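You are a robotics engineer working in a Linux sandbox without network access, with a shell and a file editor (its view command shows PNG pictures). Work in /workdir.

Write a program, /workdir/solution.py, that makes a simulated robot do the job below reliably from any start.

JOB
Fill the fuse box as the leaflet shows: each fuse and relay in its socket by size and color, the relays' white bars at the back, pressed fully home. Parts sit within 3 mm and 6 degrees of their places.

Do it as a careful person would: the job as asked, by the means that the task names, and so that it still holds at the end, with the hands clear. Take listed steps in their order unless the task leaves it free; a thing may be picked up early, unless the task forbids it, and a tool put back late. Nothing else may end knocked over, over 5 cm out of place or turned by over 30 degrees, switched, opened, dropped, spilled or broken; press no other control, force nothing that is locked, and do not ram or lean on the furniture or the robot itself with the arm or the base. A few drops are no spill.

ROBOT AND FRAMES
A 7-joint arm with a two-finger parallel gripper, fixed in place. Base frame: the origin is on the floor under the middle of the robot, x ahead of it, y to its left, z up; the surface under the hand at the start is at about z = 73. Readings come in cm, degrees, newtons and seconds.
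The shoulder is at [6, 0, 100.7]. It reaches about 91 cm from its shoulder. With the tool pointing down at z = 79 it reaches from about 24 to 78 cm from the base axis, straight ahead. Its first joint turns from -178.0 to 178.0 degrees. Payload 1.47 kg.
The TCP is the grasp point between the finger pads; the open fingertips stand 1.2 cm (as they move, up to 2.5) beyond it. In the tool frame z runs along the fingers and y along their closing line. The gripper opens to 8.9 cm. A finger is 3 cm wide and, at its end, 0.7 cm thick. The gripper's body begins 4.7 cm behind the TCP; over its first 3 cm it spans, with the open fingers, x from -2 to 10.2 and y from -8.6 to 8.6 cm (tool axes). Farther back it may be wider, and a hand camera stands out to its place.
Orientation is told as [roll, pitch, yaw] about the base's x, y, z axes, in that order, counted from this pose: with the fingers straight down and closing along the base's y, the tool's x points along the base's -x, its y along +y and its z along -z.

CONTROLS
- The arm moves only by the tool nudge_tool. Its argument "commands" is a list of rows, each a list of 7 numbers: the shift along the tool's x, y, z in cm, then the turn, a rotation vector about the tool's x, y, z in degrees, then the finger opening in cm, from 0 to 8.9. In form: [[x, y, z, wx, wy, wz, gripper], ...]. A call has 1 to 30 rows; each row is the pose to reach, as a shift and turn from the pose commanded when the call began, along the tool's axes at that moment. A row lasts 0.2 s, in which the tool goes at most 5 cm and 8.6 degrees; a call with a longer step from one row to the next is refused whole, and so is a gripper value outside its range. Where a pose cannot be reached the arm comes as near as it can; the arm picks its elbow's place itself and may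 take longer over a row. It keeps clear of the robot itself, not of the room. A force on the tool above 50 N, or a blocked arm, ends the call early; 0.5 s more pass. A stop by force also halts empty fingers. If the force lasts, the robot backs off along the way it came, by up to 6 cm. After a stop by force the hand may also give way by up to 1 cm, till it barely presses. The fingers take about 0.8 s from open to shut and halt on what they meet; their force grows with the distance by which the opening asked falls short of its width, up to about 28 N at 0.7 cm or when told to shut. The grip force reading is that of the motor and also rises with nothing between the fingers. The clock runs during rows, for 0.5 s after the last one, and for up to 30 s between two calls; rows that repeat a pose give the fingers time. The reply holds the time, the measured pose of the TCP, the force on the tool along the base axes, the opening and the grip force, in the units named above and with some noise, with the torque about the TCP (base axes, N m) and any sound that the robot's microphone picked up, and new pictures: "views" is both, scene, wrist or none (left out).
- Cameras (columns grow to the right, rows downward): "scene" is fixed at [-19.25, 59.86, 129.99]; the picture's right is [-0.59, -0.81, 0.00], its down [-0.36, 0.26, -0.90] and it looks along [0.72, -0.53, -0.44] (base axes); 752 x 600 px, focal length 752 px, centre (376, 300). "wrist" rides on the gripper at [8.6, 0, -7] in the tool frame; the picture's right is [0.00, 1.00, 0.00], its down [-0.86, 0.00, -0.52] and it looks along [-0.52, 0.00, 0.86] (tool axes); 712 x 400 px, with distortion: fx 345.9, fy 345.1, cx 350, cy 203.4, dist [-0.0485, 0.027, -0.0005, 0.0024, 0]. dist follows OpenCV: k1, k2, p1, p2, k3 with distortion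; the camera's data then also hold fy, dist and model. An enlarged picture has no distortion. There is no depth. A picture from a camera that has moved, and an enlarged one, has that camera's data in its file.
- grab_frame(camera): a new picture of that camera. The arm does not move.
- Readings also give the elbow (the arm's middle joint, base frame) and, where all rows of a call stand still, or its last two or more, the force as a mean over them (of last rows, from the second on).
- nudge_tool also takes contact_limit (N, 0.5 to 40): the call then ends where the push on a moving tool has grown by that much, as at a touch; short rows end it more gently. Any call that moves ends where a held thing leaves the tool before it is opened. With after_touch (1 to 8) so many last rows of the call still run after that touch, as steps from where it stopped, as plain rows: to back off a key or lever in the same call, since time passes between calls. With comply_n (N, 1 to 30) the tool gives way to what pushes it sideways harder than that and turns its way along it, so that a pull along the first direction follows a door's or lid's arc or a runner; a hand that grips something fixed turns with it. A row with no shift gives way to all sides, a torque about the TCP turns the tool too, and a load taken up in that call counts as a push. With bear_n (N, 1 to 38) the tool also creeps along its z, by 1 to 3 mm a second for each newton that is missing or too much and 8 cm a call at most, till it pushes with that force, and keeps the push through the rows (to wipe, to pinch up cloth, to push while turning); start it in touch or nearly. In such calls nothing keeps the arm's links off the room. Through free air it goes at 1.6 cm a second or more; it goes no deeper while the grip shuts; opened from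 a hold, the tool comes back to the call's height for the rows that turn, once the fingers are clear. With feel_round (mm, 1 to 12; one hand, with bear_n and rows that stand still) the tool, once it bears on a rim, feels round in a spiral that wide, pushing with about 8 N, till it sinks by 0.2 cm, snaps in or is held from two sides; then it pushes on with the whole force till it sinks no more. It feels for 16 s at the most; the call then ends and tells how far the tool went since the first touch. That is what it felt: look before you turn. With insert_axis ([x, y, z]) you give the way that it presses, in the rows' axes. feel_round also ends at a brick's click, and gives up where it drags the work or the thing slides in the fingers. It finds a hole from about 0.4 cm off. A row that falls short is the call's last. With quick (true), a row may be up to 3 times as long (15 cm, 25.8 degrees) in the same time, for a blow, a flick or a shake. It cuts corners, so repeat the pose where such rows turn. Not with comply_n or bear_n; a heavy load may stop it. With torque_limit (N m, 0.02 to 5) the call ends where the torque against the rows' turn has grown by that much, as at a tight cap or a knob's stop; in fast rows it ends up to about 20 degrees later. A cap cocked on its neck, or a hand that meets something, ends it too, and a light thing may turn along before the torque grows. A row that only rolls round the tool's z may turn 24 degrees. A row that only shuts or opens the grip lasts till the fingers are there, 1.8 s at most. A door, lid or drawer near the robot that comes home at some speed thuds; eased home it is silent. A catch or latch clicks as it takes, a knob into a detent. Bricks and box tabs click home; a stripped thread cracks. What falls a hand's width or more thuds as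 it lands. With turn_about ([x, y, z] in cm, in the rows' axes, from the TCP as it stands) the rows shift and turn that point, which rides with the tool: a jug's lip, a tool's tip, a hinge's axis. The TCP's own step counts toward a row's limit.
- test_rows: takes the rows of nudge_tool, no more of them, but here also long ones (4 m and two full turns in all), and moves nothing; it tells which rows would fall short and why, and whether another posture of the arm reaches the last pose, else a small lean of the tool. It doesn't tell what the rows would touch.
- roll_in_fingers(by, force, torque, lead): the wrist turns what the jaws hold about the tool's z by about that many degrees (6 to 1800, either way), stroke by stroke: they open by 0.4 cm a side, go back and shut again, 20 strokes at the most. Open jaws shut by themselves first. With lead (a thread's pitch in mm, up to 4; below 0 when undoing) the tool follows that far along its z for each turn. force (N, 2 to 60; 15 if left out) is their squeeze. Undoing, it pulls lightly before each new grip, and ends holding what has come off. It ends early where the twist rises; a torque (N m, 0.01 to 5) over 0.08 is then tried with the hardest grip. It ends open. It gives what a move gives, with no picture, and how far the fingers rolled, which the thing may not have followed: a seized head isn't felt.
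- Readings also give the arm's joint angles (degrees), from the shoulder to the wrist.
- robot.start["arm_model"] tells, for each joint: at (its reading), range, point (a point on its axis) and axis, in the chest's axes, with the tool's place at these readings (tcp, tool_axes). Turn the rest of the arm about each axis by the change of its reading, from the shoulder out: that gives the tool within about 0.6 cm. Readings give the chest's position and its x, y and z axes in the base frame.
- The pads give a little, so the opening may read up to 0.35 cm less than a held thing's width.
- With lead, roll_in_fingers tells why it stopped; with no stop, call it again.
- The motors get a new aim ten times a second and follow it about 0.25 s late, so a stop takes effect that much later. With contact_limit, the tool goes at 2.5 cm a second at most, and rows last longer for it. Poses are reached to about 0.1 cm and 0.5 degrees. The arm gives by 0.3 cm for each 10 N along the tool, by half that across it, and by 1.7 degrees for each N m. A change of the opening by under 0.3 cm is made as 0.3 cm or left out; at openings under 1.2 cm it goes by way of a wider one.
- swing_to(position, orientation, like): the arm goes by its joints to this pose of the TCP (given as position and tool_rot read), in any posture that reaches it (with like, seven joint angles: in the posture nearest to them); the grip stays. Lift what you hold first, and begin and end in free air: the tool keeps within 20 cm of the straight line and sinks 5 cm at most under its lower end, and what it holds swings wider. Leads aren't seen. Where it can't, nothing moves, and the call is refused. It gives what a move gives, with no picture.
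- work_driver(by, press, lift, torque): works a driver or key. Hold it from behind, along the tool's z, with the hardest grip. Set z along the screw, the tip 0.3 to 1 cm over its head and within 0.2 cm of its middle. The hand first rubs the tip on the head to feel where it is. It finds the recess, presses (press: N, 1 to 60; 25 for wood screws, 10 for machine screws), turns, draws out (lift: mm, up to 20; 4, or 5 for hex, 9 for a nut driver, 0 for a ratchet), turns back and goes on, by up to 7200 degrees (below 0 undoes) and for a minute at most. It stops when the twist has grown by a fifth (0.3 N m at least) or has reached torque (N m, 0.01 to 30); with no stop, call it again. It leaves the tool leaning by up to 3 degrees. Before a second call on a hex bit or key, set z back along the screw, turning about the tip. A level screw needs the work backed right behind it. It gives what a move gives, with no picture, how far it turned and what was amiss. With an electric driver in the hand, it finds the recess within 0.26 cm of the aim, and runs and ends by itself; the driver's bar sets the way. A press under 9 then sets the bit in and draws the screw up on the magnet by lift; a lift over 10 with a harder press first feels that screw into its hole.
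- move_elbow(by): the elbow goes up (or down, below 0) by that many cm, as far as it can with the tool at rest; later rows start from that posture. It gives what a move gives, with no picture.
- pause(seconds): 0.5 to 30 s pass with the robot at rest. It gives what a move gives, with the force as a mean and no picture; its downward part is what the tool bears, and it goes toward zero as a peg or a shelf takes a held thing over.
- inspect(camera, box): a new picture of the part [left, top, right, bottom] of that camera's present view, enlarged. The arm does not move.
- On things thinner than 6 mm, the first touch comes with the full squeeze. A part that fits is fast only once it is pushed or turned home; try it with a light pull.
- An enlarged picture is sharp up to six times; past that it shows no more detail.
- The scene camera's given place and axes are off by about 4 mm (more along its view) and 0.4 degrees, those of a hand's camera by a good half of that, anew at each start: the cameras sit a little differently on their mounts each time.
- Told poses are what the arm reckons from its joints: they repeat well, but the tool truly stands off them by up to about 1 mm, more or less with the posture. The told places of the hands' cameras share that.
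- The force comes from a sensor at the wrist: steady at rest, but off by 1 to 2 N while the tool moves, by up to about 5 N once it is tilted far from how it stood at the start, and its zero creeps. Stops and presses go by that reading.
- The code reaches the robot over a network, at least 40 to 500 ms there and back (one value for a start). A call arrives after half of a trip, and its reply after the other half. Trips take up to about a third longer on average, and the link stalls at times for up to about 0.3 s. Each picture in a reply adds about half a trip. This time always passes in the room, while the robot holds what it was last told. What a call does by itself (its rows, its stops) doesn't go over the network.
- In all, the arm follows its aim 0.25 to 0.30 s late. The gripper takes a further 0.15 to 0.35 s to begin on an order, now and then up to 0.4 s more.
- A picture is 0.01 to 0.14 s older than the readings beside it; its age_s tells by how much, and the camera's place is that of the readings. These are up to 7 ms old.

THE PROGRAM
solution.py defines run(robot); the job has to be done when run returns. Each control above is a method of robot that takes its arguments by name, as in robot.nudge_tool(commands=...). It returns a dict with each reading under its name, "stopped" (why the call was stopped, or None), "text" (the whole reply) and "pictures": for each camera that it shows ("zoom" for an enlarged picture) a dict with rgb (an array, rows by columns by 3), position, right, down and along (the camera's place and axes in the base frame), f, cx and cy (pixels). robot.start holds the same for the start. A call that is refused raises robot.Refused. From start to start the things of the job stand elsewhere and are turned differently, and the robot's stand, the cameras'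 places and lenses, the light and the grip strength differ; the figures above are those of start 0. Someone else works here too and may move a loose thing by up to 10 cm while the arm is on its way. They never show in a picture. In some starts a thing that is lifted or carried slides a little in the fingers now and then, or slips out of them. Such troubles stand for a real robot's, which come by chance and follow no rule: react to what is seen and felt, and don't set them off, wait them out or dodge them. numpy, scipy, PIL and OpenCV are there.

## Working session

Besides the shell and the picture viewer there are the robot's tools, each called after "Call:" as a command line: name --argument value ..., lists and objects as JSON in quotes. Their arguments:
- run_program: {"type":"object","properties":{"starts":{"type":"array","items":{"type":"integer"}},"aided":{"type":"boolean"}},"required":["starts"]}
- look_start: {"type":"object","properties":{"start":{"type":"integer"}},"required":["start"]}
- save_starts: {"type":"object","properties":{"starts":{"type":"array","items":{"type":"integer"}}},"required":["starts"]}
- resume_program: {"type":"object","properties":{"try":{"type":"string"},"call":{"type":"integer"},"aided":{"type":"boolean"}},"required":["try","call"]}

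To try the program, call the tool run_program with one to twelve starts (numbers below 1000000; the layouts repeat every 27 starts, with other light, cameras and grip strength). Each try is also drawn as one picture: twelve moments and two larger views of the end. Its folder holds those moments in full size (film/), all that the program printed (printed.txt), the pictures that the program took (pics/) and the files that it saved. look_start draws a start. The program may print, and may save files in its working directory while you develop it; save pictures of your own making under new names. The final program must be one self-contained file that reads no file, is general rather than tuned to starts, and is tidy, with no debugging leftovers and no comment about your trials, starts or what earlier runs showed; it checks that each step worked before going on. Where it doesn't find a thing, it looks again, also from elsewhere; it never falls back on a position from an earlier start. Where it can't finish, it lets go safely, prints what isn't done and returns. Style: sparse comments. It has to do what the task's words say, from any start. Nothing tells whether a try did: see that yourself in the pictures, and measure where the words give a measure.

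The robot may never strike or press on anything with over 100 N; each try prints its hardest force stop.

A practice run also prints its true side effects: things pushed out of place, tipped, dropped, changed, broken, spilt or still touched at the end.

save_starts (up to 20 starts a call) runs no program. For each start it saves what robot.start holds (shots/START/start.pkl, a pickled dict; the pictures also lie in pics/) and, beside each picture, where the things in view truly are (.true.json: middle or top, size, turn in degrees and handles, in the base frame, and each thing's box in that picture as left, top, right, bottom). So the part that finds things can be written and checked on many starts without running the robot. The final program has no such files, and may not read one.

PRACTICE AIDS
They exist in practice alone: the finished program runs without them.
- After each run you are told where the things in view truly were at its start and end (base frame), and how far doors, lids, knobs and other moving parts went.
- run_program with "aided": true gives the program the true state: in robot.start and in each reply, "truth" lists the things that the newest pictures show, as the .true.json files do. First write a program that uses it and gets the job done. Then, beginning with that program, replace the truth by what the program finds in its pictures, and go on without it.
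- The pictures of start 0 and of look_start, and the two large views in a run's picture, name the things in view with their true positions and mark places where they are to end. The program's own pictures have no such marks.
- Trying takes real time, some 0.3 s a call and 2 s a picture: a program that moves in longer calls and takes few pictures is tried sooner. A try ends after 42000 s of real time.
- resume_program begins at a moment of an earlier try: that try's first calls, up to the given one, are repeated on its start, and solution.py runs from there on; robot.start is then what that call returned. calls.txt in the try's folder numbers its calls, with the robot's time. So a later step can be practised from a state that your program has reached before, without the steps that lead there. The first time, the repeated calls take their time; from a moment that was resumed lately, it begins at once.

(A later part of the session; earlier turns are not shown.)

Call:
run_program --starts '[14,8,9,10,12,13]' --aided true

```text
start 14: the program ran to its end; ended at 3324 s after 1954 calls; force stops 4, the hardest at 56 N; side effects: none; picture: runs/015_start14/film.png
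truly, at the start (base frame, cm): black large relay middle [62.9, -47.2, 75.5], turned 180.0 degrees; grey large relay middle [68.5, -44.3, 75.5], turned 90.0 degrees; grey large relay middle [68.5, 18.5, 75.5], turned 180.0 degrees; black large relay middle [74.1, 12.7, 75.5], turned 180.0 degrees; blue small relay middle [80.0, -25.2, 73.8], turned 91.0 degrees; black small relay middle [51.6, 13.9, 73.8], turned -9.0 degrees; blue small relay middle [80.1, -41.5, 73.8], turned 132.0 degrees; black small relay middle [80.8, 21.0, 73.8], turned 5.0 degrees; pink cartridge fuse middle [74.1, -38.5, 75.3], turned 180.0 degrees; green cartridge fuse middle [80.3, 29.1, 73.6], turned -13.0 degrees; red cartridge fuse middle [58.9, 35.7, 73.6], turned 53.0 degrees; pink cartridge fuse middle [71.0, 32.9, 73.6], turned -145.0 degrees; yellow cartridge fuse middle [46.8, -2.1, 73.6], turned -17.0 degrees; green cartridge fuse middle [68.5, 12.7, 75.3], turned -90.0 degrees; orange maxi fuse middle [62.9, -41.4, 75.3], turned -90.0 degrees; yellow maxi fuse middle [65.5, -22.9, 73.9], turned 90.0 degrees
truly, at the end (base frame, cm): black large relay middle [75.7, -17.8, 78.0], turned 180.0 degrees; grey large relay middle [75.7, -12.7, 78.0], turned 180.0 degrees; grey large relay middle [75.7, -7.5, 78.0], turned -180.0 degrees; black large relay middle [75.7, -2.2, 78.0], turned -180.0 degrees; blue small relay middle [71.5, -2.2, 78.0], turned 180.0 degrees; black small relay middle [71.5, -7.4, 78.0], turned -180.0 degrees; blue small relay middle [71.5, -12.6, 78.0], turned 180.0 degrees; black small relay middle [43.5, -12.9, 73.8], turned 9.0 degrees; pink cartridge fuse middle [67.7, -1.5, 77.8], turned 180.0 degrees; green cartridge fuse middle [67.7, -18.5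, 77.8], turned 180.0 degrees; red cartridge fuse middle [67.7, -8.3, 77.8], turned 180.0 degrees; pink cartridge fuse middle [67.7, -11.7, 77.8], turned -180.0 degrees; yellow cartridge fuse middle [67.7, -15.1, 77.8], turned 180.0 degrees; green cartridge fuse middle [67.7, -4.9, 77.8], turned 0.0 degrees; orange maxi fuse middle [63.5, -1.5, 77.7], turned 0.0 degrees; yellow maxi fuse middle [63.5, -4.9, 77.7], turned 180.0 degrees
large relay 3 (grey): the part slipped out of the fingers
small relay 2 (black): the part slipped out of the fingers
small relay 4 (black): a place is out of reach
small relay 4 (black): a place is out of reach
small relay 4 (black): a place is out of reach
small relay 4 (black): a place is out of reach
small relay 4 (black): a place is out of reach
small relay 4 (black): a place is out of reach
small relay 4 (black): a place is out of reach
cartridge fuse 5 (yellow): the part slipped out of the fingers
maxi fuse 5 (orange): the part slipped out of the fingers
Not done: small relay 4 (black)

start 8: the program ran to its end; ended at 3488 s after 1745 calls; force stops 3, the hardest at 62 N; side effects: none; picture: runs/015_start8/film.png
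truly, at the start (base frame, cm): black large relay middle [47.9, -43.8, 74.4], turned 6.0 degrees; grey large relay middle [62.2, -43.6, 74.4], turned -60.0 degrees; grey large relay middle [58.5, 28.5, 75.5], turned 180.0 degrees; black large relay middle [75.6, 22.2, 74.4], turned -29.0 degrees; blue small relay middle [64.1, -22.7, 75.5], turned 180.0 degrees; black small relay middle [40.4, 25.8, 73.8], turned 122.0 degrees; blue small relay middle [64.1, -34.3, 75.5], turned -90.0 degrees; black small relay middle [69.8, 28.1, 73.8], turned -10.0 degrees; pink cartridge fuse middle [77.4, -30.2, 73.6], turned 113.0 degrees; green cartridge fuse middle [64.1, 34.3, 75.3], turned 90.0 degrees; red cartridge fuse middle [42.5, 34.5, 73.6], turned 7.0 degrees; pink cartridge fuse middle [58.5, 34.3, 75.3], turned 90.0 degrees; yellow cartridge fuse middle [39.2, 5.4, 73.6], turned -146.0 degrees; green cartridge fuse middle [62.2, 15.7, 73.6], turned 17.0 degrees; orange maxi fuse middle [35.4, -24.5, 73.4], turned 42.0 degrees; yellow maxi fuse middle [58.5, -22.7, 75.3], turned -90.0 degrees
truly, at the end (base frame, cm): black large relay middle [65.7, -7.8, 78.0], turned 180.0 degrees; grey large relay middle [65.7, -2.6, 78.0], turned 180.0 degrees; grey large relay middle [65.7, 2.6, 78.0], turned -180.0 degrees; black large relay middle [65.7, 7.8, 78.0], turned 180.0 degrees; blue small relay middle [61.5, 7.8, 78.0], turned 180.0 degrees; black small relay middle [61.5, -7.8, 77.9], turned -180.0 degrees; blue small relay middle [61.5, -2.6, 78.0], turned -179.0 degrees; black small relay middle [61.5, 2.6, 78.0], turned 180.0 degrees; pink cartridge fuse middle [57.7, -1.7, 77.7], turned -180.0 degrees; green cartridge fuse middle [57.7, 5.1, 77.8],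 turned 0.0 degrees; red cartridge fuse middle [57.7, 1.7, 77.8], turned 180.0 degrees; pink cartridge fuse middle [57.7, 8.5, 77.8], turned 180.0 degrees; yellow cartridge fuse middle [57.7, -5.1, 77.7], turned -180.0 degrees; green cartridge fuse middle [57.7, -8.5, 77.8], turned 0.0 degrees; orange maxi fuse middle [53.5, -5.1, 77.7], turned 180.0 degrees; yellow maxi fuse middle [53.5, 5.1, 77.7], turned 180.0 degrees
large relay 3 (grey): the part slipped out of the fingers
small relay 4 (black): the part slipped out of the fingers
cartridge fuse 2 (green): the part slipped out of the fingers
cartridge fuse 6 (green): the part slipped out of the fingers
cartridge fuse 6 (green): the part has slid in the fingers
maxi fuse 6 (yellow): the part slipped out of the fingers
maxi fuse 6 (yellow): the part slipped out of the fingers
Every socket is filled.

start 9: the program ran to its end; ended at 2998 s after 1895 calls; force stops 1, the hardest at 57 N; side effects: none; picture: runs/015_start9/film.png
truly, at the start (base frame, cm): black large relay middle [49.8, -49.8, 74.4], turned 75.0 degrees; grey large relay middle [58.5, -39.3, 75.5], turned 90.0 degrees; grey large relay middle [58.5, 23.5, 75.5], turned 180.0 degrees; black large relay middle [64.1, 17.7, 75.5], turned 180.0 degrees; blue small relay middle [64.1, -27.7, 75.5], turned 180.0 degrees; black small relay middle [43.7, 29.5, 73.8], turned 79.0 degrees; blue small relay middle [58.6, -48.8, 73.8], turned -161.0 degrees; black small relay middle [75.3, 27.4, 73.8], turned -86.0 degrees; pink cartridge fuse middle [72.6, -30.3, 73.6], turned -37.0 degrees; green cartridge fuse middle [58.6, 42.7, 73.6], turned 79.0 degrees; red cartridge fuse middle [39.9, 34.7, 73.6], turned 50.0 degrees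; pink cartridge fuse middle [58.5, 29.3, 75.3], turned 90.0 degrees; yellow cartridge fuse middle [45.9, -1.3, 73.6], turned -92.0 degrees; green cartridge fuse middle [58.5, 17.7, 75.3], turned -90.0 degrees; orange maxi fuse middle [47.4, -37.1, 73.4], turned 49.0 degrees; yellow maxi fuse middle [58.5, -27.7, 75.3], turned -90.0 degrees
truly, at the end (base frame, cm): black large relay middle [65.7, -12.8, 78.0], turned 180.0 degrees; grey large relay middle [65.7, -7.6, 78.0], turned 180.0 degrees; grey large relay middle [65.7, -2.5, 78.0], turned 180.0 degrees; black large relay middle [65.7, 2.8, 78.0], turned 180.0 degrees; blue small relay middle [61.5, 2.8, 78.0], turned -180.0 degrees; black small relay middle [61.5, -12.8, 78.0], turned 180.0 degrees; blue small relay middle [61.5, -7.6, 78.0], turned -180.0 degrees; black small relay middle [61.5, -2.4, 78.0], turned -180.0 degrees; pink cartridge fuse middle [57.7, -6.7, 77.7], turned 179.0 degrees; green cartridge fuse middle [57.7, -13.5, 77.8], turned 180.0 degrees; red cartridge fuse middle [57.7, -3.3, 77.8], turned -180.0 degrees; pink cartridge fuse middle [57.7, 3.5, 77.8], turned 180.0 degrees; yellow cartridge fuse middle [57.7, -10.1, 77.8], turned -180.0 degrees; green cartridge fuse middle [57.7, 0.1, 77.8], turned 0.0 degrees; orange maxi fuse middle [53.5, -10.1, 77.7], turned 180.0 degrees; yellow maxi fuse middle [53.5, 0.1, 77.7], turned 180.0 degrees
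large relay 4 (black): the part slipped out of the fingers
large relay 4 (black): the part is not where it was put
small relay 2 (black): the part slipped out of the fingers
small relay 4 (black): the part slipped out of the fingers
cartridge fuse 5 (yellow): the part slipped out of the fingers
maxi fuse 5 (orange): the part is no longer where it was
maxi fuse 6 (yellow): the part slipped out of the fingers
Every socket is filled.

start 10: the program ran to its end; ended at 10676 s after 6576 calls; force stops 2, the hardest at 58 N; side effects: none; picture: runs/015_start10/film.png
truly, at the start (base frame, cm): black large relay middle [47.9, -42.6, 74.4], turned 4.0 degrees; grey large relay middle [47.8, -47.6, 74.4], turned 6.0 degrees; grey large relay middle [63.5, 23.5, 75.5], turned 180.0 degrees; black large relay middle [77.4, 10.8, 74.4], turned -123.0 degrees; blue small relay middle [75.8, -24.7, 73.8], turned -139.0 degrees; black small relay middle [40.1, 21.0, 73.8], turned 131.0 degrees; blue small relay middle [66.3, -45.7, 73.8], turned -89.0 degrees; black small relay middle [69.1, 23.5, 75.5], turned 90.0 degrees; pink cartridge fuse middle [76.4, -33.4, 73.6], turned 147.0 degrees; green cartridge fuse middle [73.7, 23.7, 73.6], turned -124.0 degrees; red cartridge fuse middle [58.0, 36.3, 73.6], turned 112.0 degrees; pink cartridge fuse middle [63.5, 29.3, 75.3], turned 90.0 degrees; yellow cartridge fuse middle [40.9, 1.0, 73.6], turned 120.0 degrees; green cartridge fuse middle [63.5, 17.7, 75.3], turned -90.0 degrees; orange maxi fuse middle [52.6, -37.1, 73.4], turned 154.0 degrees; yellow maxi fuse middle [63.5, -27.7, 75.3], turned -90.0 degrees
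truly, at the end (base frame, cm): black large relay middle [70.7, 2.8, 78.0], turned -180.0 degrees; grey large relay middle [70.7, -7.6, 78.0], turned -180.0 degrees; grey large relay middle [70.7, -2.4, 78.0], turned -180.0 degrees; black large relay middle [70.7, -12.8, 78.0], turned 180.0 degrees; blue small relay middle [66.5, 2.8, 78.0], turned 179.0 degrees; black small relay middle [61.5, -11.8, 78.4], turned -1.0 degrees; blue small relay middle [66.5, -7.6, 78.0], turned -180.0 degrees; black small relay middle [66.5, -2.4, 78.0], turned 180.0 degrees; pink cartridge fuse middle [62.7, -6.7, 77.8], turned 180.0 degrees; green cartridge fuse middle [40.3, -23.1, 73.8], turned -119.0 degrees; red cartridge fuse middle [62.7, -3.3, 77.8], turned 180.0 degrees; pink cartridge fuse middle [62.7, 3.5, 77.8], turned 180.0 degrees; yellow cartridge fuse middle [44.4, -11.9, 73.6], turned 166.0 degrees; green cartridge fuse middle [62.7, 0.1, 77.7], turned 0.0 degrees; orange maxi fuse middle [44.3, 11.5, 73.4], turned 15.0 degrees; yellow maxi fuse middle [58.5, 0.1, 77.7], turned 180.0 degrees
large relay 3 (grey): the part slipped out of the fingers
small relay 1 (blue): a place is out of reach
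small relay 4 (black): the part slipped out of the fingers
small relay 4 (black): a place is out of reach
small relay 4 (black): a place is out of reach
small relay 4 (black): a place is out of reach
small relay 4 (black): a place is out of reach
small relay 4 (black): a place is out of reach
small relay 4 (black): a place is out of reach
cartridge fuse 5 (yellow): the part could not be turned the right way
cartridge fuse 5 (yellow): the part could not be turned the right way
cartridge fuse 5 (yellow): the part could not be turned the right way
cartridge fuse 5 (yellow): the part could not be turned the right way
cartridge fuse 5 (yellow): the part could not be turned the right way
cartridge fuse 5 (yellow): the part could not be turned the right way
cartridge fuse 5 (yellow): the part could not be turned the right way
cartridge fuse 6 (green): the part slipped out of the fingers
cartridge fuse 6 (green): the part could not be turned the right way
cartridge fuse 6 (green): the part could not be turned the right way
cartridge fuse 6 (green): the part could not be turned the right way
cartridge fuse 6 (green): the part could not be turned the right way
cartridge fuse 6 (green): the part could not be turned the right way
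cartridge fuse 6 (green): the part could not be turned the right way
maxi fuse 5 (orange): the part could not be turned the right way
maxi fuse 5 (orange): the part could not be turned the right way
maxi fuse 5 (orange): the part could not be turned the right way
maxi fuse 5 (orange): the part could not be turned the right way
maxi fuse 5 (orange): the part could not be turned the right way
maxi fuse 5 (orange): the part could not be turned the right way
maxi fuse 5 (orange): the part could not be turned the right way
maxi fuse 6 (yellow): the part slipped out of the fingers
Not done: small relay 4 (black), cartridge fuse 5 (yellow), cartridge fuse 6 (green), maxi fuse 5 (orange)

start 12: the program ran to its end; ended at 5331 s after 2985 calls; force stops 4, the hardest at 65 N; side effects: none; picture: runs/015_start12/film.png
truly, at the start (base frame, cm): black large relay middle [47.0, -38.4, 74.4], turned 103.0 degrees; grey large relay middle [53.5, -42.6, 74.4], turned 98.0 degrees; grey large relay middle [58.5, 33.5, 75.5], turned 180.0 degrees; black large relay middle [64.1, 27.7, 75.5], turned 180.0 degrees; blue small relay middle [72.0, -18.5, 73.8], turned -124.0 degrees; black small relay middle [52.9, 36.4, 75.5], turned 90.0 degrees; blue small relay middle [76.0, -33.7, 73.8], turned 82.0 degrees; black small relay middle [79.5, 33.2, 73.8], turned -169.0 degrees; pink cartridge fuse middle [73.9, -26.3, 73.6], turned -173.0 degrees; green cartridge fuse middle [68.3, 47.6, 73.6], turned 40.0 degrees; red cartridge fuse middle [40.1, 33.1, 73.6], turned 137.0 degrees; pink cartridge fuse middle [54.9, 51.7, 73.6], turned 22.0 degrees; yellow cartridge fuse middle [53.7, 21.7, 73.6], turned 87.0 degrees; green cartridge fuse middle [58.5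, 27.7, 75.3], turned -90.0 degrees; orange maxi fuse middle [41.6, -17.5, 73.4], turned 3.0 degrees; yellow maxi fuse middle [58.5, -17.7, 75.3], turned -90.0 degrees
truly, at the end (base frame, cm): black large relay middle [65.7, -2.8, 78.0], turned 180.0 degrees; grey large relay middle [65.7, 2.4, 78.0], turned -180.0 degrees; grey large relay middle [65.7, 7.6, 78.0], turned 180.0 degrees; black large relay middle [65.7, 12.8, 78.0], turned -180.0 degrees; blue small relay middle [61.5, 2.4, 78.0], turned -180.0 degrees; black small relay middle [61.5, 7.6, 78.0], turned -180.0 degrees; blue small relay middle [61.5, 12.8, 77.9], turned 180.0 degrees; black small relay middle [61.5, -2.8, 77.9], turned 179.0 degrees; pink cartridge fuse middle [57.7, 13.5, 77.7], turned 0.0 degrees; green cartridge fuse middle [57.7, -3.5, 77.8], turned 180.0 degrees; red cartridge fuse middle [57.7, 6.7, 77.8], turned 179.0 degrees; pink cartridge fuse middle [57.7, 3.3, 77.8], turned 179.0 degrees; yellow cartridge fuse middle [57.6, -0.1, 77.9], turned 179.0 degrees; green cartridge fuse middle [57.7, 10.1, 77.8], turned 0.0 degrees; orange maxi fuse middle [53.5, -0.1, 77.7], turned 180.0 degrees; yellow maxi fuse middle [53.5, 10.1, 77.7], turned 180.0 degrees
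large relay 3 (grey): the part is no longer where it was
large relay 4 (black): the part slipped out of the fingers
small relay 2 (black): the blades did not find the socket
small relay 3 (blue): the part is not where it was put
small relay 4 (black): the part slipped out of the fingers
cartridge fuse 3 (red): the part slipped out of the fingers
maxi fuse 1 (orange): the part slipped out of the fingers
maxi fuse 1 (orange): the hand met something on its way down
maxi fuse 3 (blue): the part could not be turned the right way
maxi fuse 3 (blue): the part slipped out of the fingers
maxi fuse 3 (blue): the part could not be turned the right way
maxi fuse 3 (blue): the part could not be turned the right way
maxi fuse 3 (blue): the part could not be turned the right way
maxi fuse 3 (blue): the part could not be turned the right way
maxi fuse 3 (blue): the part could not be turned the right way
maxi fuse 5 (orange): the fingers find no room at the part
Not done: maxi fuse 3 (blue)

start 13: the program ran to its end; ended at 2940 s after 1755 calls; force stops 2, the hardest at 50 N; side effects: none; picture: runs/015_start13/film.png
truly, at the start (base frame, cm): black large relay middle [46.0, -32.9, 74.4], turned -45.0 degrees; grey large relay middle [68.5, -34.3, 75.5], turned 90.0 degrees; grey large relay middle [68.5, 28.5, 75.5], turned 180.0 degrees; black large relay middle [83.8, 18.9, 74.4], turned -91.0 degrees; blue small relay middle [81.5, -25.1, 73.8], turned -19.0 degrees; black small relay middle [62.9, 31.4, 75.5], turned 90.0 degrees; blue small relay middle [68.6, -44.9, 73.8], turned -164.0 degrees; black small relay middle [82.6, 28.9, 73.8], turned 160.0 degrees; pink cartridge fuse middle [80.3, -34.1, 73.6], turned -89.0 degrees; green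 cartridge fuse middle [80.6, 39.3, 73.6], turned 83.0 degrees; red cartridge fuse middle [54.9, 42.4, 73.6], turned 40.0 degrees; pink cartridge fuse middle [69.0, 45.0, 73.6], turned 63.0 degrees; yellow cartridge fuse middle [66.2, 16.5, 73.6], turned 53.0 degrees; green cartridge fuse middle [68.5, 22.7, 75.3], turned -90.0 degrees; orange maxi fuse middle [49.5, -19.1, 73.4], turned -60.0 degrees; yellow maxi fuse middle [68.5, -22.7, 75.3], turned -90.0 degrees
truly, at the end (base frame, cm): black large relay middle [75.7, 7.7, 78.0], turned -180.0 degrees; grey large relay middle [75.7, 2.6, 78.0], turned 180.0 degrees; grey large relay middle [75.7, -2.6, 78.0], turned 180.0 degrees; black large relay middle [75.7, -7.8, 78.0], turned -179.0 degrees; blue small relay middle [71.5, 7.7, 78.0], turned 180.0 degrees; black small relay middle [71.5, 2.6, 78.0], turned 180.0 degrees; blue small relay middle [71.5, -2.6, 78.0], turned 180.0 degrees; black small relay middle [71.5, -7.8, 78.0], turned 180.0 degrees; pink cartridge fuse middle [67.7, 8.5, 77.8], turned -1.0 degrees; green cartridge fuse middle [67.7, -8.5, 77.8], turned 180.0 degrees; red cartridge fuse middle [67.7, 1.7, 77.8], turned -180.0 degrees; pink cartridge fuse middle [67.7, -1.7, 77.8], turned -179.0 degrees; yellow cartridge fuse middle [67.7, -5.1, 77.7], turned 0.0 degrees; green cartridge fuse middle [67.7, 5.1, 77.8], turned 0.0 degrees; orange maxi fuse middle [63.5, -5.1, 77.7], turned 180.0 degrees; yellow maxi fuse middle [63.5, 5.1, 77.7], turned 180.0 degrees
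large relay 1 (black): the part slipped out of the fingers
large relay 3 (grey): the part slipped out of the fingers
small relay 2 (black): the part slipped out of the fingers
cartridge fuse 5 (yellow): the part slipped out of the fingers
cartridge fuse 6 (green): the part slipped out of the fingers
maxi fuse 1 (orange): the part slipped out of the fingers
Every socket is filled.
```

```bash
cd /workdir && ls && ls dev src && wc -l src/*.py && cat dev/build.sh && cat dev/lg.sh
```

```text
dev
pics
runs
shots
solution.py
src
start0
v
dev:
base0.py
build.sh
c0.npy
cal0.py
chaos.py
collect.py
core.py
e1.py
e2.py
e3.py
e4.py
ed.py
head.py
kin0.py
lg.sh
load.py
mont.py
moves.py
ov.py
recorder.py
replay.py
sess.py
show.py
src_v1
stats1.py
t1.py
t10.py
t11.py
t12.py
t13.py
t14.py
t15.py
t16.py
t17.py
t18.py
t2.py
t3.py
t4.py
t5.py
t6.py
t7.py
t8.py
t9.py

src:
a_geom.py
b_things.py
c_arm.py
d_view.py
e_fit.py
f_scene.py
g_plan.py
h_hand.py
i_job.py
  162 src/a_geom.py
  110 src/b_things.py
  178 src/c_arm.py
  165 src/d_view.py
  191 src/e_fit.py
  228 src/f_scene.py
  120 src/g_plan.py
  146 src/h_hand.py
  402 src/i_job.py
 1702 total
#!/bin/bash
# build.sh: concatenates src into dev/core.py (offline) and solution.py (with recorder)
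cd /workdir; cat src/*.py dev/recorder.py "$@" > solution.py
(cat src/*.py dev/recorder.py; echo; echo 'VERBOSE=[0]
def log(*a):
    if VERBOSE[0]: print(*a)
def keep(*a): pass') > dev/core.py
python -m pyflakes solution.py 2>/dev/null | head
#!/bin/bash
sed -E 's/stopped in row [0-9]+: the force on the tool changed.*as f[^ ]*( [^ ]+)*/TOUCH/; s/stopped in row [0-9]+: it sank and bears again.*measured one/SANK/; s/stopped in row [0-9]+: the force on the tool passed its limit at ([0-9]+) N.*/LIMIT \1/; s/ +/ /g; s/ it found no way there; nothing moved//' /workdir/runs/$1/log.txt | cut -c1-${2:-150}
```

```bash
cd /workdir && cat src/i_job.py
```

```text
# ---------------------------------------------------------------- the job

HALF_IN = 0.45  # how far a part stands out of its socket before it is pressed


class Job:
    def __init__(self, robot):
        self.hand, self.scene = Hand(robot), None
        self.setbacks = (Trouble, robot.Refused, ValueError)
        self.home, self.surveys = self.hand.T, 0

    # ---- looking

    def sight_box(self, point):
        self.hand.look_at(point, Z - 0.3 * X, 42, (0,))
        found = find_box(self.hand.picture(), point[2])  #DEV
        log('sight', found[0], found[1][:3, 3])  #DEV
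        return found  #DEV
        return find_box(self.hand.picture(), point[2])

    def locate_box(self):
        hand = self.hand
        hand.grip(0)
        for x, y in itertools.product((64, 48), (0, 25, -25)):
            box = self.sight_box(np.array([x, y, TABLE_GUESS + BOX_HEIGHT]))[1]
            score, box = self.sight_box(np.clip(box[:3, 3], (40, -40, 0), (72, 40, 99)))
            if score > 0.33:
                break
        else:
            raise Trouble("the fuse box was not found")
        hand.scene = self.scene = Scene(box)
        self.locate_leaflet()
        views = []
        for aside, x, y, roll in ((-13, 0.2, 0, 0), (0, 0.5, 0, 0), (13, 0.2, 0, 0), (0, 0, 1, 90),
                                  (0, -0.7, 0, 0), (0, 0, -1, -90)):
            hand.look_at(apply(box, aside * Y), np.array([x, y, 1]), 24 if aside else 20, [roll])
            views.append(hand.picture())
        for reach in (0.8, 0.3):
            box, hand.lens = calibrate(views, box, hand.lens, reach)
        log('box', box[:3, 3], yaw_of(box), hand.lens)  #DEV
        hand.scene = self.scene = Scene(box, self.scene.leaflet)

    def locate_leaflet(self):
        hand, scene = self.hand, self.scene
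        guess, views = scene.box @ pose(position=(22, 0, -BOX_HEIGHT)), []
        for y in (-8, 8, 25, -25):
            hand.look_at(apply(guess, (0, y, 5)), np.array([-0.7, y / 40, 1]), 40, (0, 180))
            views.append(hand.picture())
            if len(views) > 1:
                score, scene.leaflet = find_leaflet(views, guess, (14, 35, 35))
                log('leaflet', score, scene.leaflet[:3, 3], yaw_of(scene.leaflet))  #DEV
                if score > 1.0:
                    return
        raise Trouble("the leaflet was not found")

    def survey(self):
        """Looks over the whole table, from other places each time, and finds every loose part."""
        hand, scene, views = self.hand, self.scene, []
        hand.grip(0)
        if self.surveys:
            self.locate_leaflet()
        aside = 4 * turn(Z, 137 * self.surveys) @ X * (self.surveys > 0)
        self.surveys += 1
        for x, tilt, way in ((14, -0.35, 1), (-3, -0.1, -1), (-22, 0, 1)):
            for y in (-40, -15, 15, 40)[::way]:
                with suppress(Trouble):
                    hand.look_at(apply(scene.box, (x, y, -BOX_HEIGHT)) + aside, Z + tilt * X, 32, (0, 180))
                    views.append(hand.picture())
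        if len(views) < 4:
            raise Trouble("the table could not be looked over")
        scene.leaflet = find_leaflet(views, scene.leaflet, (1.5, 1.5, 3))[1]
        scene.find_table(views)
        scene.find_trays(views)
        known, scene.parts, tried = scene.parts, [], []
        spots = scene.spots(views, 0.12)
        scene.parts = [part for part in known if any(norm((spot - part.middle)[:2]) < 1.3 for spot in spots)]
        log(' survey', hand.robot.n, len(known), len(scene.parts), len(spots), [T[:2, 3] for T in scene.trays])  #DEV
        self.search(lambda: scene.spots(views, 0.12), tried)
        if scene.missing():
            spots = scene.box_spots(self.box_views())
            self.search(lambda: spots, [])
        self.search(lambda: scene.spots(views, 0.04), tried)

    def search(self, candidates, tried):
        """Examines the likeliest spots, neighbours together, until no part is missing."""
        scene = self.scene
        while scene.missing() and len(tried) < 50:
            spots = [spot for spot in candidates() if all(norm(spot - other) > 1 for other in tried)]
            spots = spots[:len(scene.missing())]
            if not spots:
                return
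            tried += spots
            while spots:
                spots.sort(key=lambda spot: norm(spot - self.hand.position))
                group = [spot for spot in spots if norm(spot - spots[0]) < 13]
                spots = [spot for spot in spots if norm(spot - group[0]) >= 13]
                with suppress(Trouble):
                    self.examine(group)

    def box_views(self):
        return [self.hand.picture() for _ in self.hand.go_round(self.scene.box[:3, 3], reach=25)]

    def examine(self, spots):
        """Takes close-ups of the spots from several sides and notes the parts that they show."""
        hand, scene, views, found = self.hand, self.scene, [[] for _ in spots], []
        for _ in hand.go_round(np.mean(spots, 0), reach=22 if len(spots) == 1 else 27):
            camera = hand.camera_at(hand.T)
            for spot, own in zip(spots, views):
                if camera.shows(spot, 30) and not hidden(camera.eye, spot[None], grown(camera.fingers, 0.6))[0]:
                    own.append(hand.close_up(spot, 4.0))
        for spot, own in zip(spots, views):
            part = scene.identify(own, spot, len(spots) == 1) if len(own) >= min(len(spots), 2) else None
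            if part and (len(spots) == 1 or part.share > 0.72 and top_seen(own, part)):
                scene.parts.append(part)
                found.append(part)
            elif len(spots) > 1:
                found += self.examine([spot])
        return found

    def held_pose(self):
        """Measures how the part sits in the fingers."""
        hand, part = self.hand, self.hand.held
        views = [hand.close_up(apply(hand.T @ part.T, Z * 0.7), 3.4)]
        fit = fit_part(views, part.kind, hand.T @ part.T, [], FINE, (0.1, 2))
        first = fit  #DEV
        if fit.share < 0.75:
            slides = [pose(turn(Y, angle), part.middle + (x, 0, z)) @ pose(position=-part.middle)
                      for x, z, angle in grid((-0.5, 0, 0.5), (-0.5, 0, 0.5, 1), (-16, 0, 16))]
            slid = max((fit_part(views, part.kind, hand.T @ slide @ part.T, [], ROUGH, (0.3, 6)) for slide in slides),
                       key=lambda fit: fit.evidence)
            if slid.share > max(fit.share + 0.12, 0.65):
                fit = slid
        log('   held', (inv(hand.T @ part.T) @ fit.T)[:3, 3], Rotation.from_matrix((inv(hand.T @ part.T) @ fit.T)[:3, :3]).as_rotvec(degrees=True), round(fit.share, 2), round(fit.length, 1), 'SLID %.2f' % first.share if fit is not first else '')  #DEV
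        keep('held', views, fit, hand.T @ part.T)  #DEV
        if fit.share > 0.45:
            part.T = inv(hand.T) @ fit.T

    def box_error(self):
        """How far the box seems to stand from its known place, in the arm's present posture."""
        hand, scene = self.hand, self.scene
        view = hand.picture()
        parts = [solid for part in scene.filled.values() for solid in part.solids[:1]]
        parts += placed(hand.T, hand.held.solids)
        places, pixels = sight_sockets(view, scene.box, [s for s in SOCKETS if s not in scene.filled], 0.3, parts)
        points = apply(scene.box, places)

        def misfit(shift):
            return np.r_[((view.project(points + shift) - pixels) * view.depth(points)[:, None] / view.f).ravel(), 0.15 * shift]

        shift = least_squares(misfit, np.zeros(3), loss="soft_l1", f_scale=0.02).x
        log('   box error', shift, len(places), np.abs(misfit(shift)).mean().round(3))  #DEV
        return shift

    # ---- handling

    def plan(self, part, goals, but=None, skews=(0,)):
        return plan_transfer(self.hand.chain, part, goals, self.scene.obstacles(but or part), skews)

    def entries(self, socket):
        seat = self.scene.seat(socket)
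        return [seat @ flat_pose(0, 0, HALF_IN, yaw) for yaw in ((0,) if socket.kind.keyed else (0, 180))]

    def pick(self, plan):
        hand, scene, part = self.hand, self.scene, plan.part
        goal = part.T @ plan.grasp
        log(' pick', self.hand.robot.n, part.colour, part.kind.name, part.middle, 'cost %.1f width %.1f open %.1f skew %d lean %.0f -> %.0f' % (plan.cost, plan.width, plan.opening, plan.skew, lean(goal), lean(plan.goal @ plan.grasp)))  #DEV
        hover = hand.above(goal, plan.opening)
        hand.travel(hover)
        hand.grip(plan.opening)
        scene.parts.remove(part)
        views = [hand.close_up(part.middle, 3.5)]
        fit = fit_part(views, part.kind, part.T, scene.blockers(part.middle), (0.2, *FINE), (0.1, 2))
        log('   hover', fit.middle - part.middle, angle_between(fit.T, part.T).round(1), round(fit.share, 2), round(fit.length, 1))  #DEV
        keep('hover', views, fit, part.T)  #DEV
        if fit.length < 2:
            fit = part
        elif fit.share < 0.45 or norm(fit.middle - part.middle) > 0.3:
            raise Trouble("the part is no longer where it was")
        goal = shifted(goal, (fit.middle - part.middle) * (1, 1, 0))
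        hand.line(goal, step=0.5, settle=1, contact_limit=6)
        if norm(hand.position - goal[:3, 3]) > 0.35:
            log('   stop', hand.position - goal[:3, 3], hand.force)  #DEV
            raise Trouble("the hand met something on its way down")
        hand.settle(goal, Z * 2.4, 0.08)
        hand.grip(0)
        log('   gap', hand.gap, hand.force)  #DEV
        if not plan.width - 0.35 < hand.gap < (plan.opening - 0.3 if plan.skew else plan.width + 0.2):
            hand.grip(plan.opening)
            raise Trouble("the fingers did not close on the part")
        hand.held = replace(part, T=inv(hand.T) @ shifted(part.T, fit.middle - part.middle))
        hand.held.T = squared(hand.held)
        hand.line(hover, step=1.0)
        hand.check_hold()

    def put_down(self, goal):
        hand = self.hand
        hand.travel(hand.above(goal @ inv(hand.held.T), hand.gap))
        self.held_pose()
        hand.line(shifted(goal, -0.05 * Z) @ inv(hand.held.T), step=0.4, contact_limit=5)
        hand.check_hold()
        part = hand.let_go()
        self.find_again(part)

    def find_again(self, part):
        """Withdraws from a part that has been moved, and sees how it lies now."""
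        self.scene.parts.append(part)
        self.hand.rise()
        self.hand.grip(0)
        self.scene.parts.remove(part)
        if not self.examine([part.middle]):
            raise Trouble("the part is not where it was put")

    def drag(self, part):
        """Slides a part into the open under the shut fingertips."""
        hand = self.hand
        tool, slide = plan_drag(hand.chain, part, self.scene.obstacles(part))
        log(' drag', hand.robot.n, part.middle, slide)  #DEV
        hand.grip(0)
        hand.travel(hand.above(tool, 0))
        hand.line(shifted(tool, -0.5 * Z), step=0.25, contact_limit=6)
        log('   on it', hand.position - tool[:3, 3], hand.force)  #DEV
        hand.shift(-0.12 * Z)
        log('   on it', hand.position - tool[:3, 3], hand.force)  #DEV
        hand.shift(slide, step=0.4, contact_limit=14)
        log('   dragged', hand.position - tool[:3, 3], hand.force)  #DEV
        self.scene.parts.remove(part)
        self.find_again(replace(part, T=shifted(part.T, (hand.position - tool[:3, 3]) * (1, 1, 0))))

    def lay_ready(self, part, socket):
        """Moves a part to a free place, turned so that it can be taken to its socket."""
        scene, fallback = self.scene, None
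        for goals in scene.free_poses(part):
            plan = self.plan(part, goals)
            fallback = fallback or plan
            if plan and self.plan(replace(part, T=plan.goal), self.entries(socket), part):
                break
        else:
            plan = fallback
        if not plan or plan.cost > 9:
            plan = self.plan(part, scene.carried_poses(part), skews=range(-45, 46, 15)) or plan
        if not plan:
            return self.drag(part)
        self.pick(plan)
        self.put_down(plan.goal)

    def insert(self, socket, entry):
        """Puts the held part's blades into the socket and lets go."""
        hand, scene, tips = self.hand, self.scene, -Z * socket.kind.pin

        def tool_at(height):
            return shifted(entry, error + Z * (height + socket.kind.pin - HALF_IN)) @ inv(hand.held.T)

        def depth():
            return scene.box[2, 3] - apply(hand.T @ hand.held.T, tips)[2]

        def tell(what):  #DEV
            E = inv(shifted(scene.seat(socket), error)) @ hand.T @ hand.held.T  #DEV
            log('   ' + what, hand.robot.n, apply(E, tips), Rotation.from_matrix(entry[:3, :3].T @ (hand.T @ hand.held.T)[:3, :3]).as_rotvec(degrees=True), hand.force, hand.stopped, hand.heard)  #DEV

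        error = np.zeros(3)
        hand.travel(hand.above(tool_at(0), hand.gap))
        error = self.box_error()
        for _ in range(3):
            self.held_pose()
            if clearance((entry @ inv(hand.held.T))[None], hand_solids(hand.gap, hand.gap), scene.obstacles())[0] < -0.15:
                raise Trouble("the part has slid in the fingers")
            hand.line(tool_at(0.3), step=0.5, settle=1, contact_limit=8)
            hand.check_hold()
            self.held_pose()
            hand.settle(tool_at(0.2), apply(hand.held.T, tips), 0.035)
            tell('over')  #DEV
            hand.shift(-Z * (0.2 + socket.kind.pin - HALF_IN), step=0.12, contact_limit=5)
            hand.check_hold()
            tell('down')  #DEV
            if depth() < 0.35:
                hand.rows(np.zeros((3, 6)), bear_n=10, feel_round=3, insert_axis=(-hand.T[2, :3]).tolist())
                hand.check_hold()
                tell('felt')  #DEV
            if depth() > 0.35:
                scene.filled[socket] = replace(hand.let_go(), T=entry)
                return hand.rise()
            hand.shift(1.5 * Z, step=0.5)
            hand.check_hold()
        raise Trouble("the blades did not find the socket")

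    def press(self, socket):
        """Presses a part home with the shut fingertips, and feels how high it stands."""
        hand, scene, part = self.hand, self.scene, self.scene.filled[socket]

        def proud():
            return hand.position[2] - tool[2, 3]

        hand.grip(0)
        top = Z * (socket.kind.size[2] + fingertip(0))
        tools = scene.seat(socket) @ pose(turn(Z, (0, 90, 180, 270)) @ turn(Y, 180), top)
        costs = hand.choices(tools)[1] + crowding(tools, hand.solids(), scene.obstacles(part), 90)
        tool = tools[(costs + (0, 1, 0, 1)).argmin()]
        hand.travel(shifted(tool, 3 * Z))
        hand.line(shifted(tool, 1.4 * Z), settle=1)
        hand.settle(shifted(tool, 1.4 * Z), Z * 2.4, 0.08)
        hand.line(shifted(tool, -0.6 * Z), step=0.25, contact_limit=5)
        log('   touch', hand.position - tool[:3, 3], hand.force)  #DEV
        for force in (24, 38, 38, 38) if -0.25 < proud() < 0.95 else ():
            hand.rows(np.zeros((8, 6)), bear_n=force, comply_n=3)
            log('   press', hand.robot.n, hand.position - tool[:3, 3], hand.force, hand.heard, hand.stopped)  #DEV
            if proud() < 0.12:
                break
        home = abs(proud()) < 0.25
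        hand.shift(3.5 * Z, step=1.0)
        if not home:
            del scene.filled[socket]
            raise Trouble("the part did not go home")
        part.T = pose(part.T[:3, :3], scene.seat(socket)[:3, 3])

    def free_hand(self):
        """Lays down what the hand holds, in the open if it can get there, and withdraws."""
        hand = self.hand
        with suppress(*self.setbacks):
            hand.rise()
            if hand.held:
                spot = next(self.scene.free_spots(None))
                R = turn(Z, bearing(spot) - bearing(hand.position)) @ (hand.T @ hand.held.T)[:3, :3]
                self.put_down(resting(hand.held.kind, R, spot))
        with suppress(*self.setbacks):
            if hand.held:
                hand.shift(Z * (self.scene.table - hand.position[2]), step=0.5, contact_limit=6)
                hand.let_go()
            hand.shift(5 * way_up(hand.T))

    # ---- the steps

    def fill(self, socket):
        for _ in range(5):
            parts = [part for part in self.scene.parts if socket.takes(part)]
            parts = [part for part in parts if self.scene.on_box(part)] or parts
            if not parts:
                raise Trouble("no such part was found")
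            plans = [plan for part in parts if (plan := self.plan(part, self.entries(socket)))]
            plan = min(plans, key=lambda plan: plan.cost, default=None)
            if plan and plan.cost < 11:
                self.pick(plan)
                self.insert(socket, plan.goal)
                return self.press(socket)
            self.lay_ready(parts[-1], socket)
        raise Trouble("the part could not be turned the right way")

    def attempt(self, step, socket):
        """Does a step; after a setback, frees the hand and looks everything over again."""
        log('SOCKET', socket, 'call', self.hand.robot.n, 'time', clock())  #DEV
        state(self)  #DEV
        try:
            step(socket)
        except self.setbacks as trouble:
            print(f"{socket}: {trouble}")
            log('TROUBLE', self.hand.robot.n, trouble, trace(trouble))  #DEV
            self.free_hand()
            with suppress(*self.setbacks):
                self.survey()

    def doubtful(self):
        """The filled sockets whose parts don't show at their seats."""
        scene, views = self.scene, self.box_views()
        for socket, part in list(scene.filled.items()):
            seated = pose(part.T[:3, :3], scene.seat(socket)[:3, 3])
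            fit = fit_part(views, part.kind, seated, scene.blockers(part.middle, part), ROUGH, (0.3, 2))
            log('  check', socket, fit.T[:3, 3] - seated[:3, 3], angle_between(fit.T, seated).round(1), round(fit.share, 2), round(fit.length))  #DEV
            if fit.share < 0.5 or norm(fit.T[:3, 3] - seated[:3, 3]) > 0.25 or part.T[2, 3] > seated[2, 3] + 0.1:
                yield socket

    def work(self):
        for _ in range(3):
            with suppress(*self.setbacks):
                self.locate_box()
                self.survey()
                break
        else:
            raise Trouble("the fuse box, its leaflet and the table could not be made out")
        tries = dict.fromkeys(SOCKETS, 0)
        for _ in range(3):
            for socket in SOCKETS:
                while socket not in self.scene.filled and tries[socket] < 7:
                    tries[socket] += 1
                    self.attempt(self.fill, socket)
            filled = len(self.scene.filled)
            for socket in self.doubtful():
                self.attempt(self.press, socket)
            if len(self.scene.filled) == filled:
                return


def run(robot):
    robot = Rec(robot)  #DEV
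    job = Job(robot)
    try:
        job.work()
    except job.setbacks as trouble:
        print(f"Stopped: {trouble}")
    job.free_hand()
    with suppress(*job.setbacks):
        job.hand.travel(job.home)
    empty = [str(socket) for socket in SOCKETS if not job.scene or socket not in job.scene.filled]
    print("Not done: " + ", ".join(empty) if empty else "Every socket is filled.")
```

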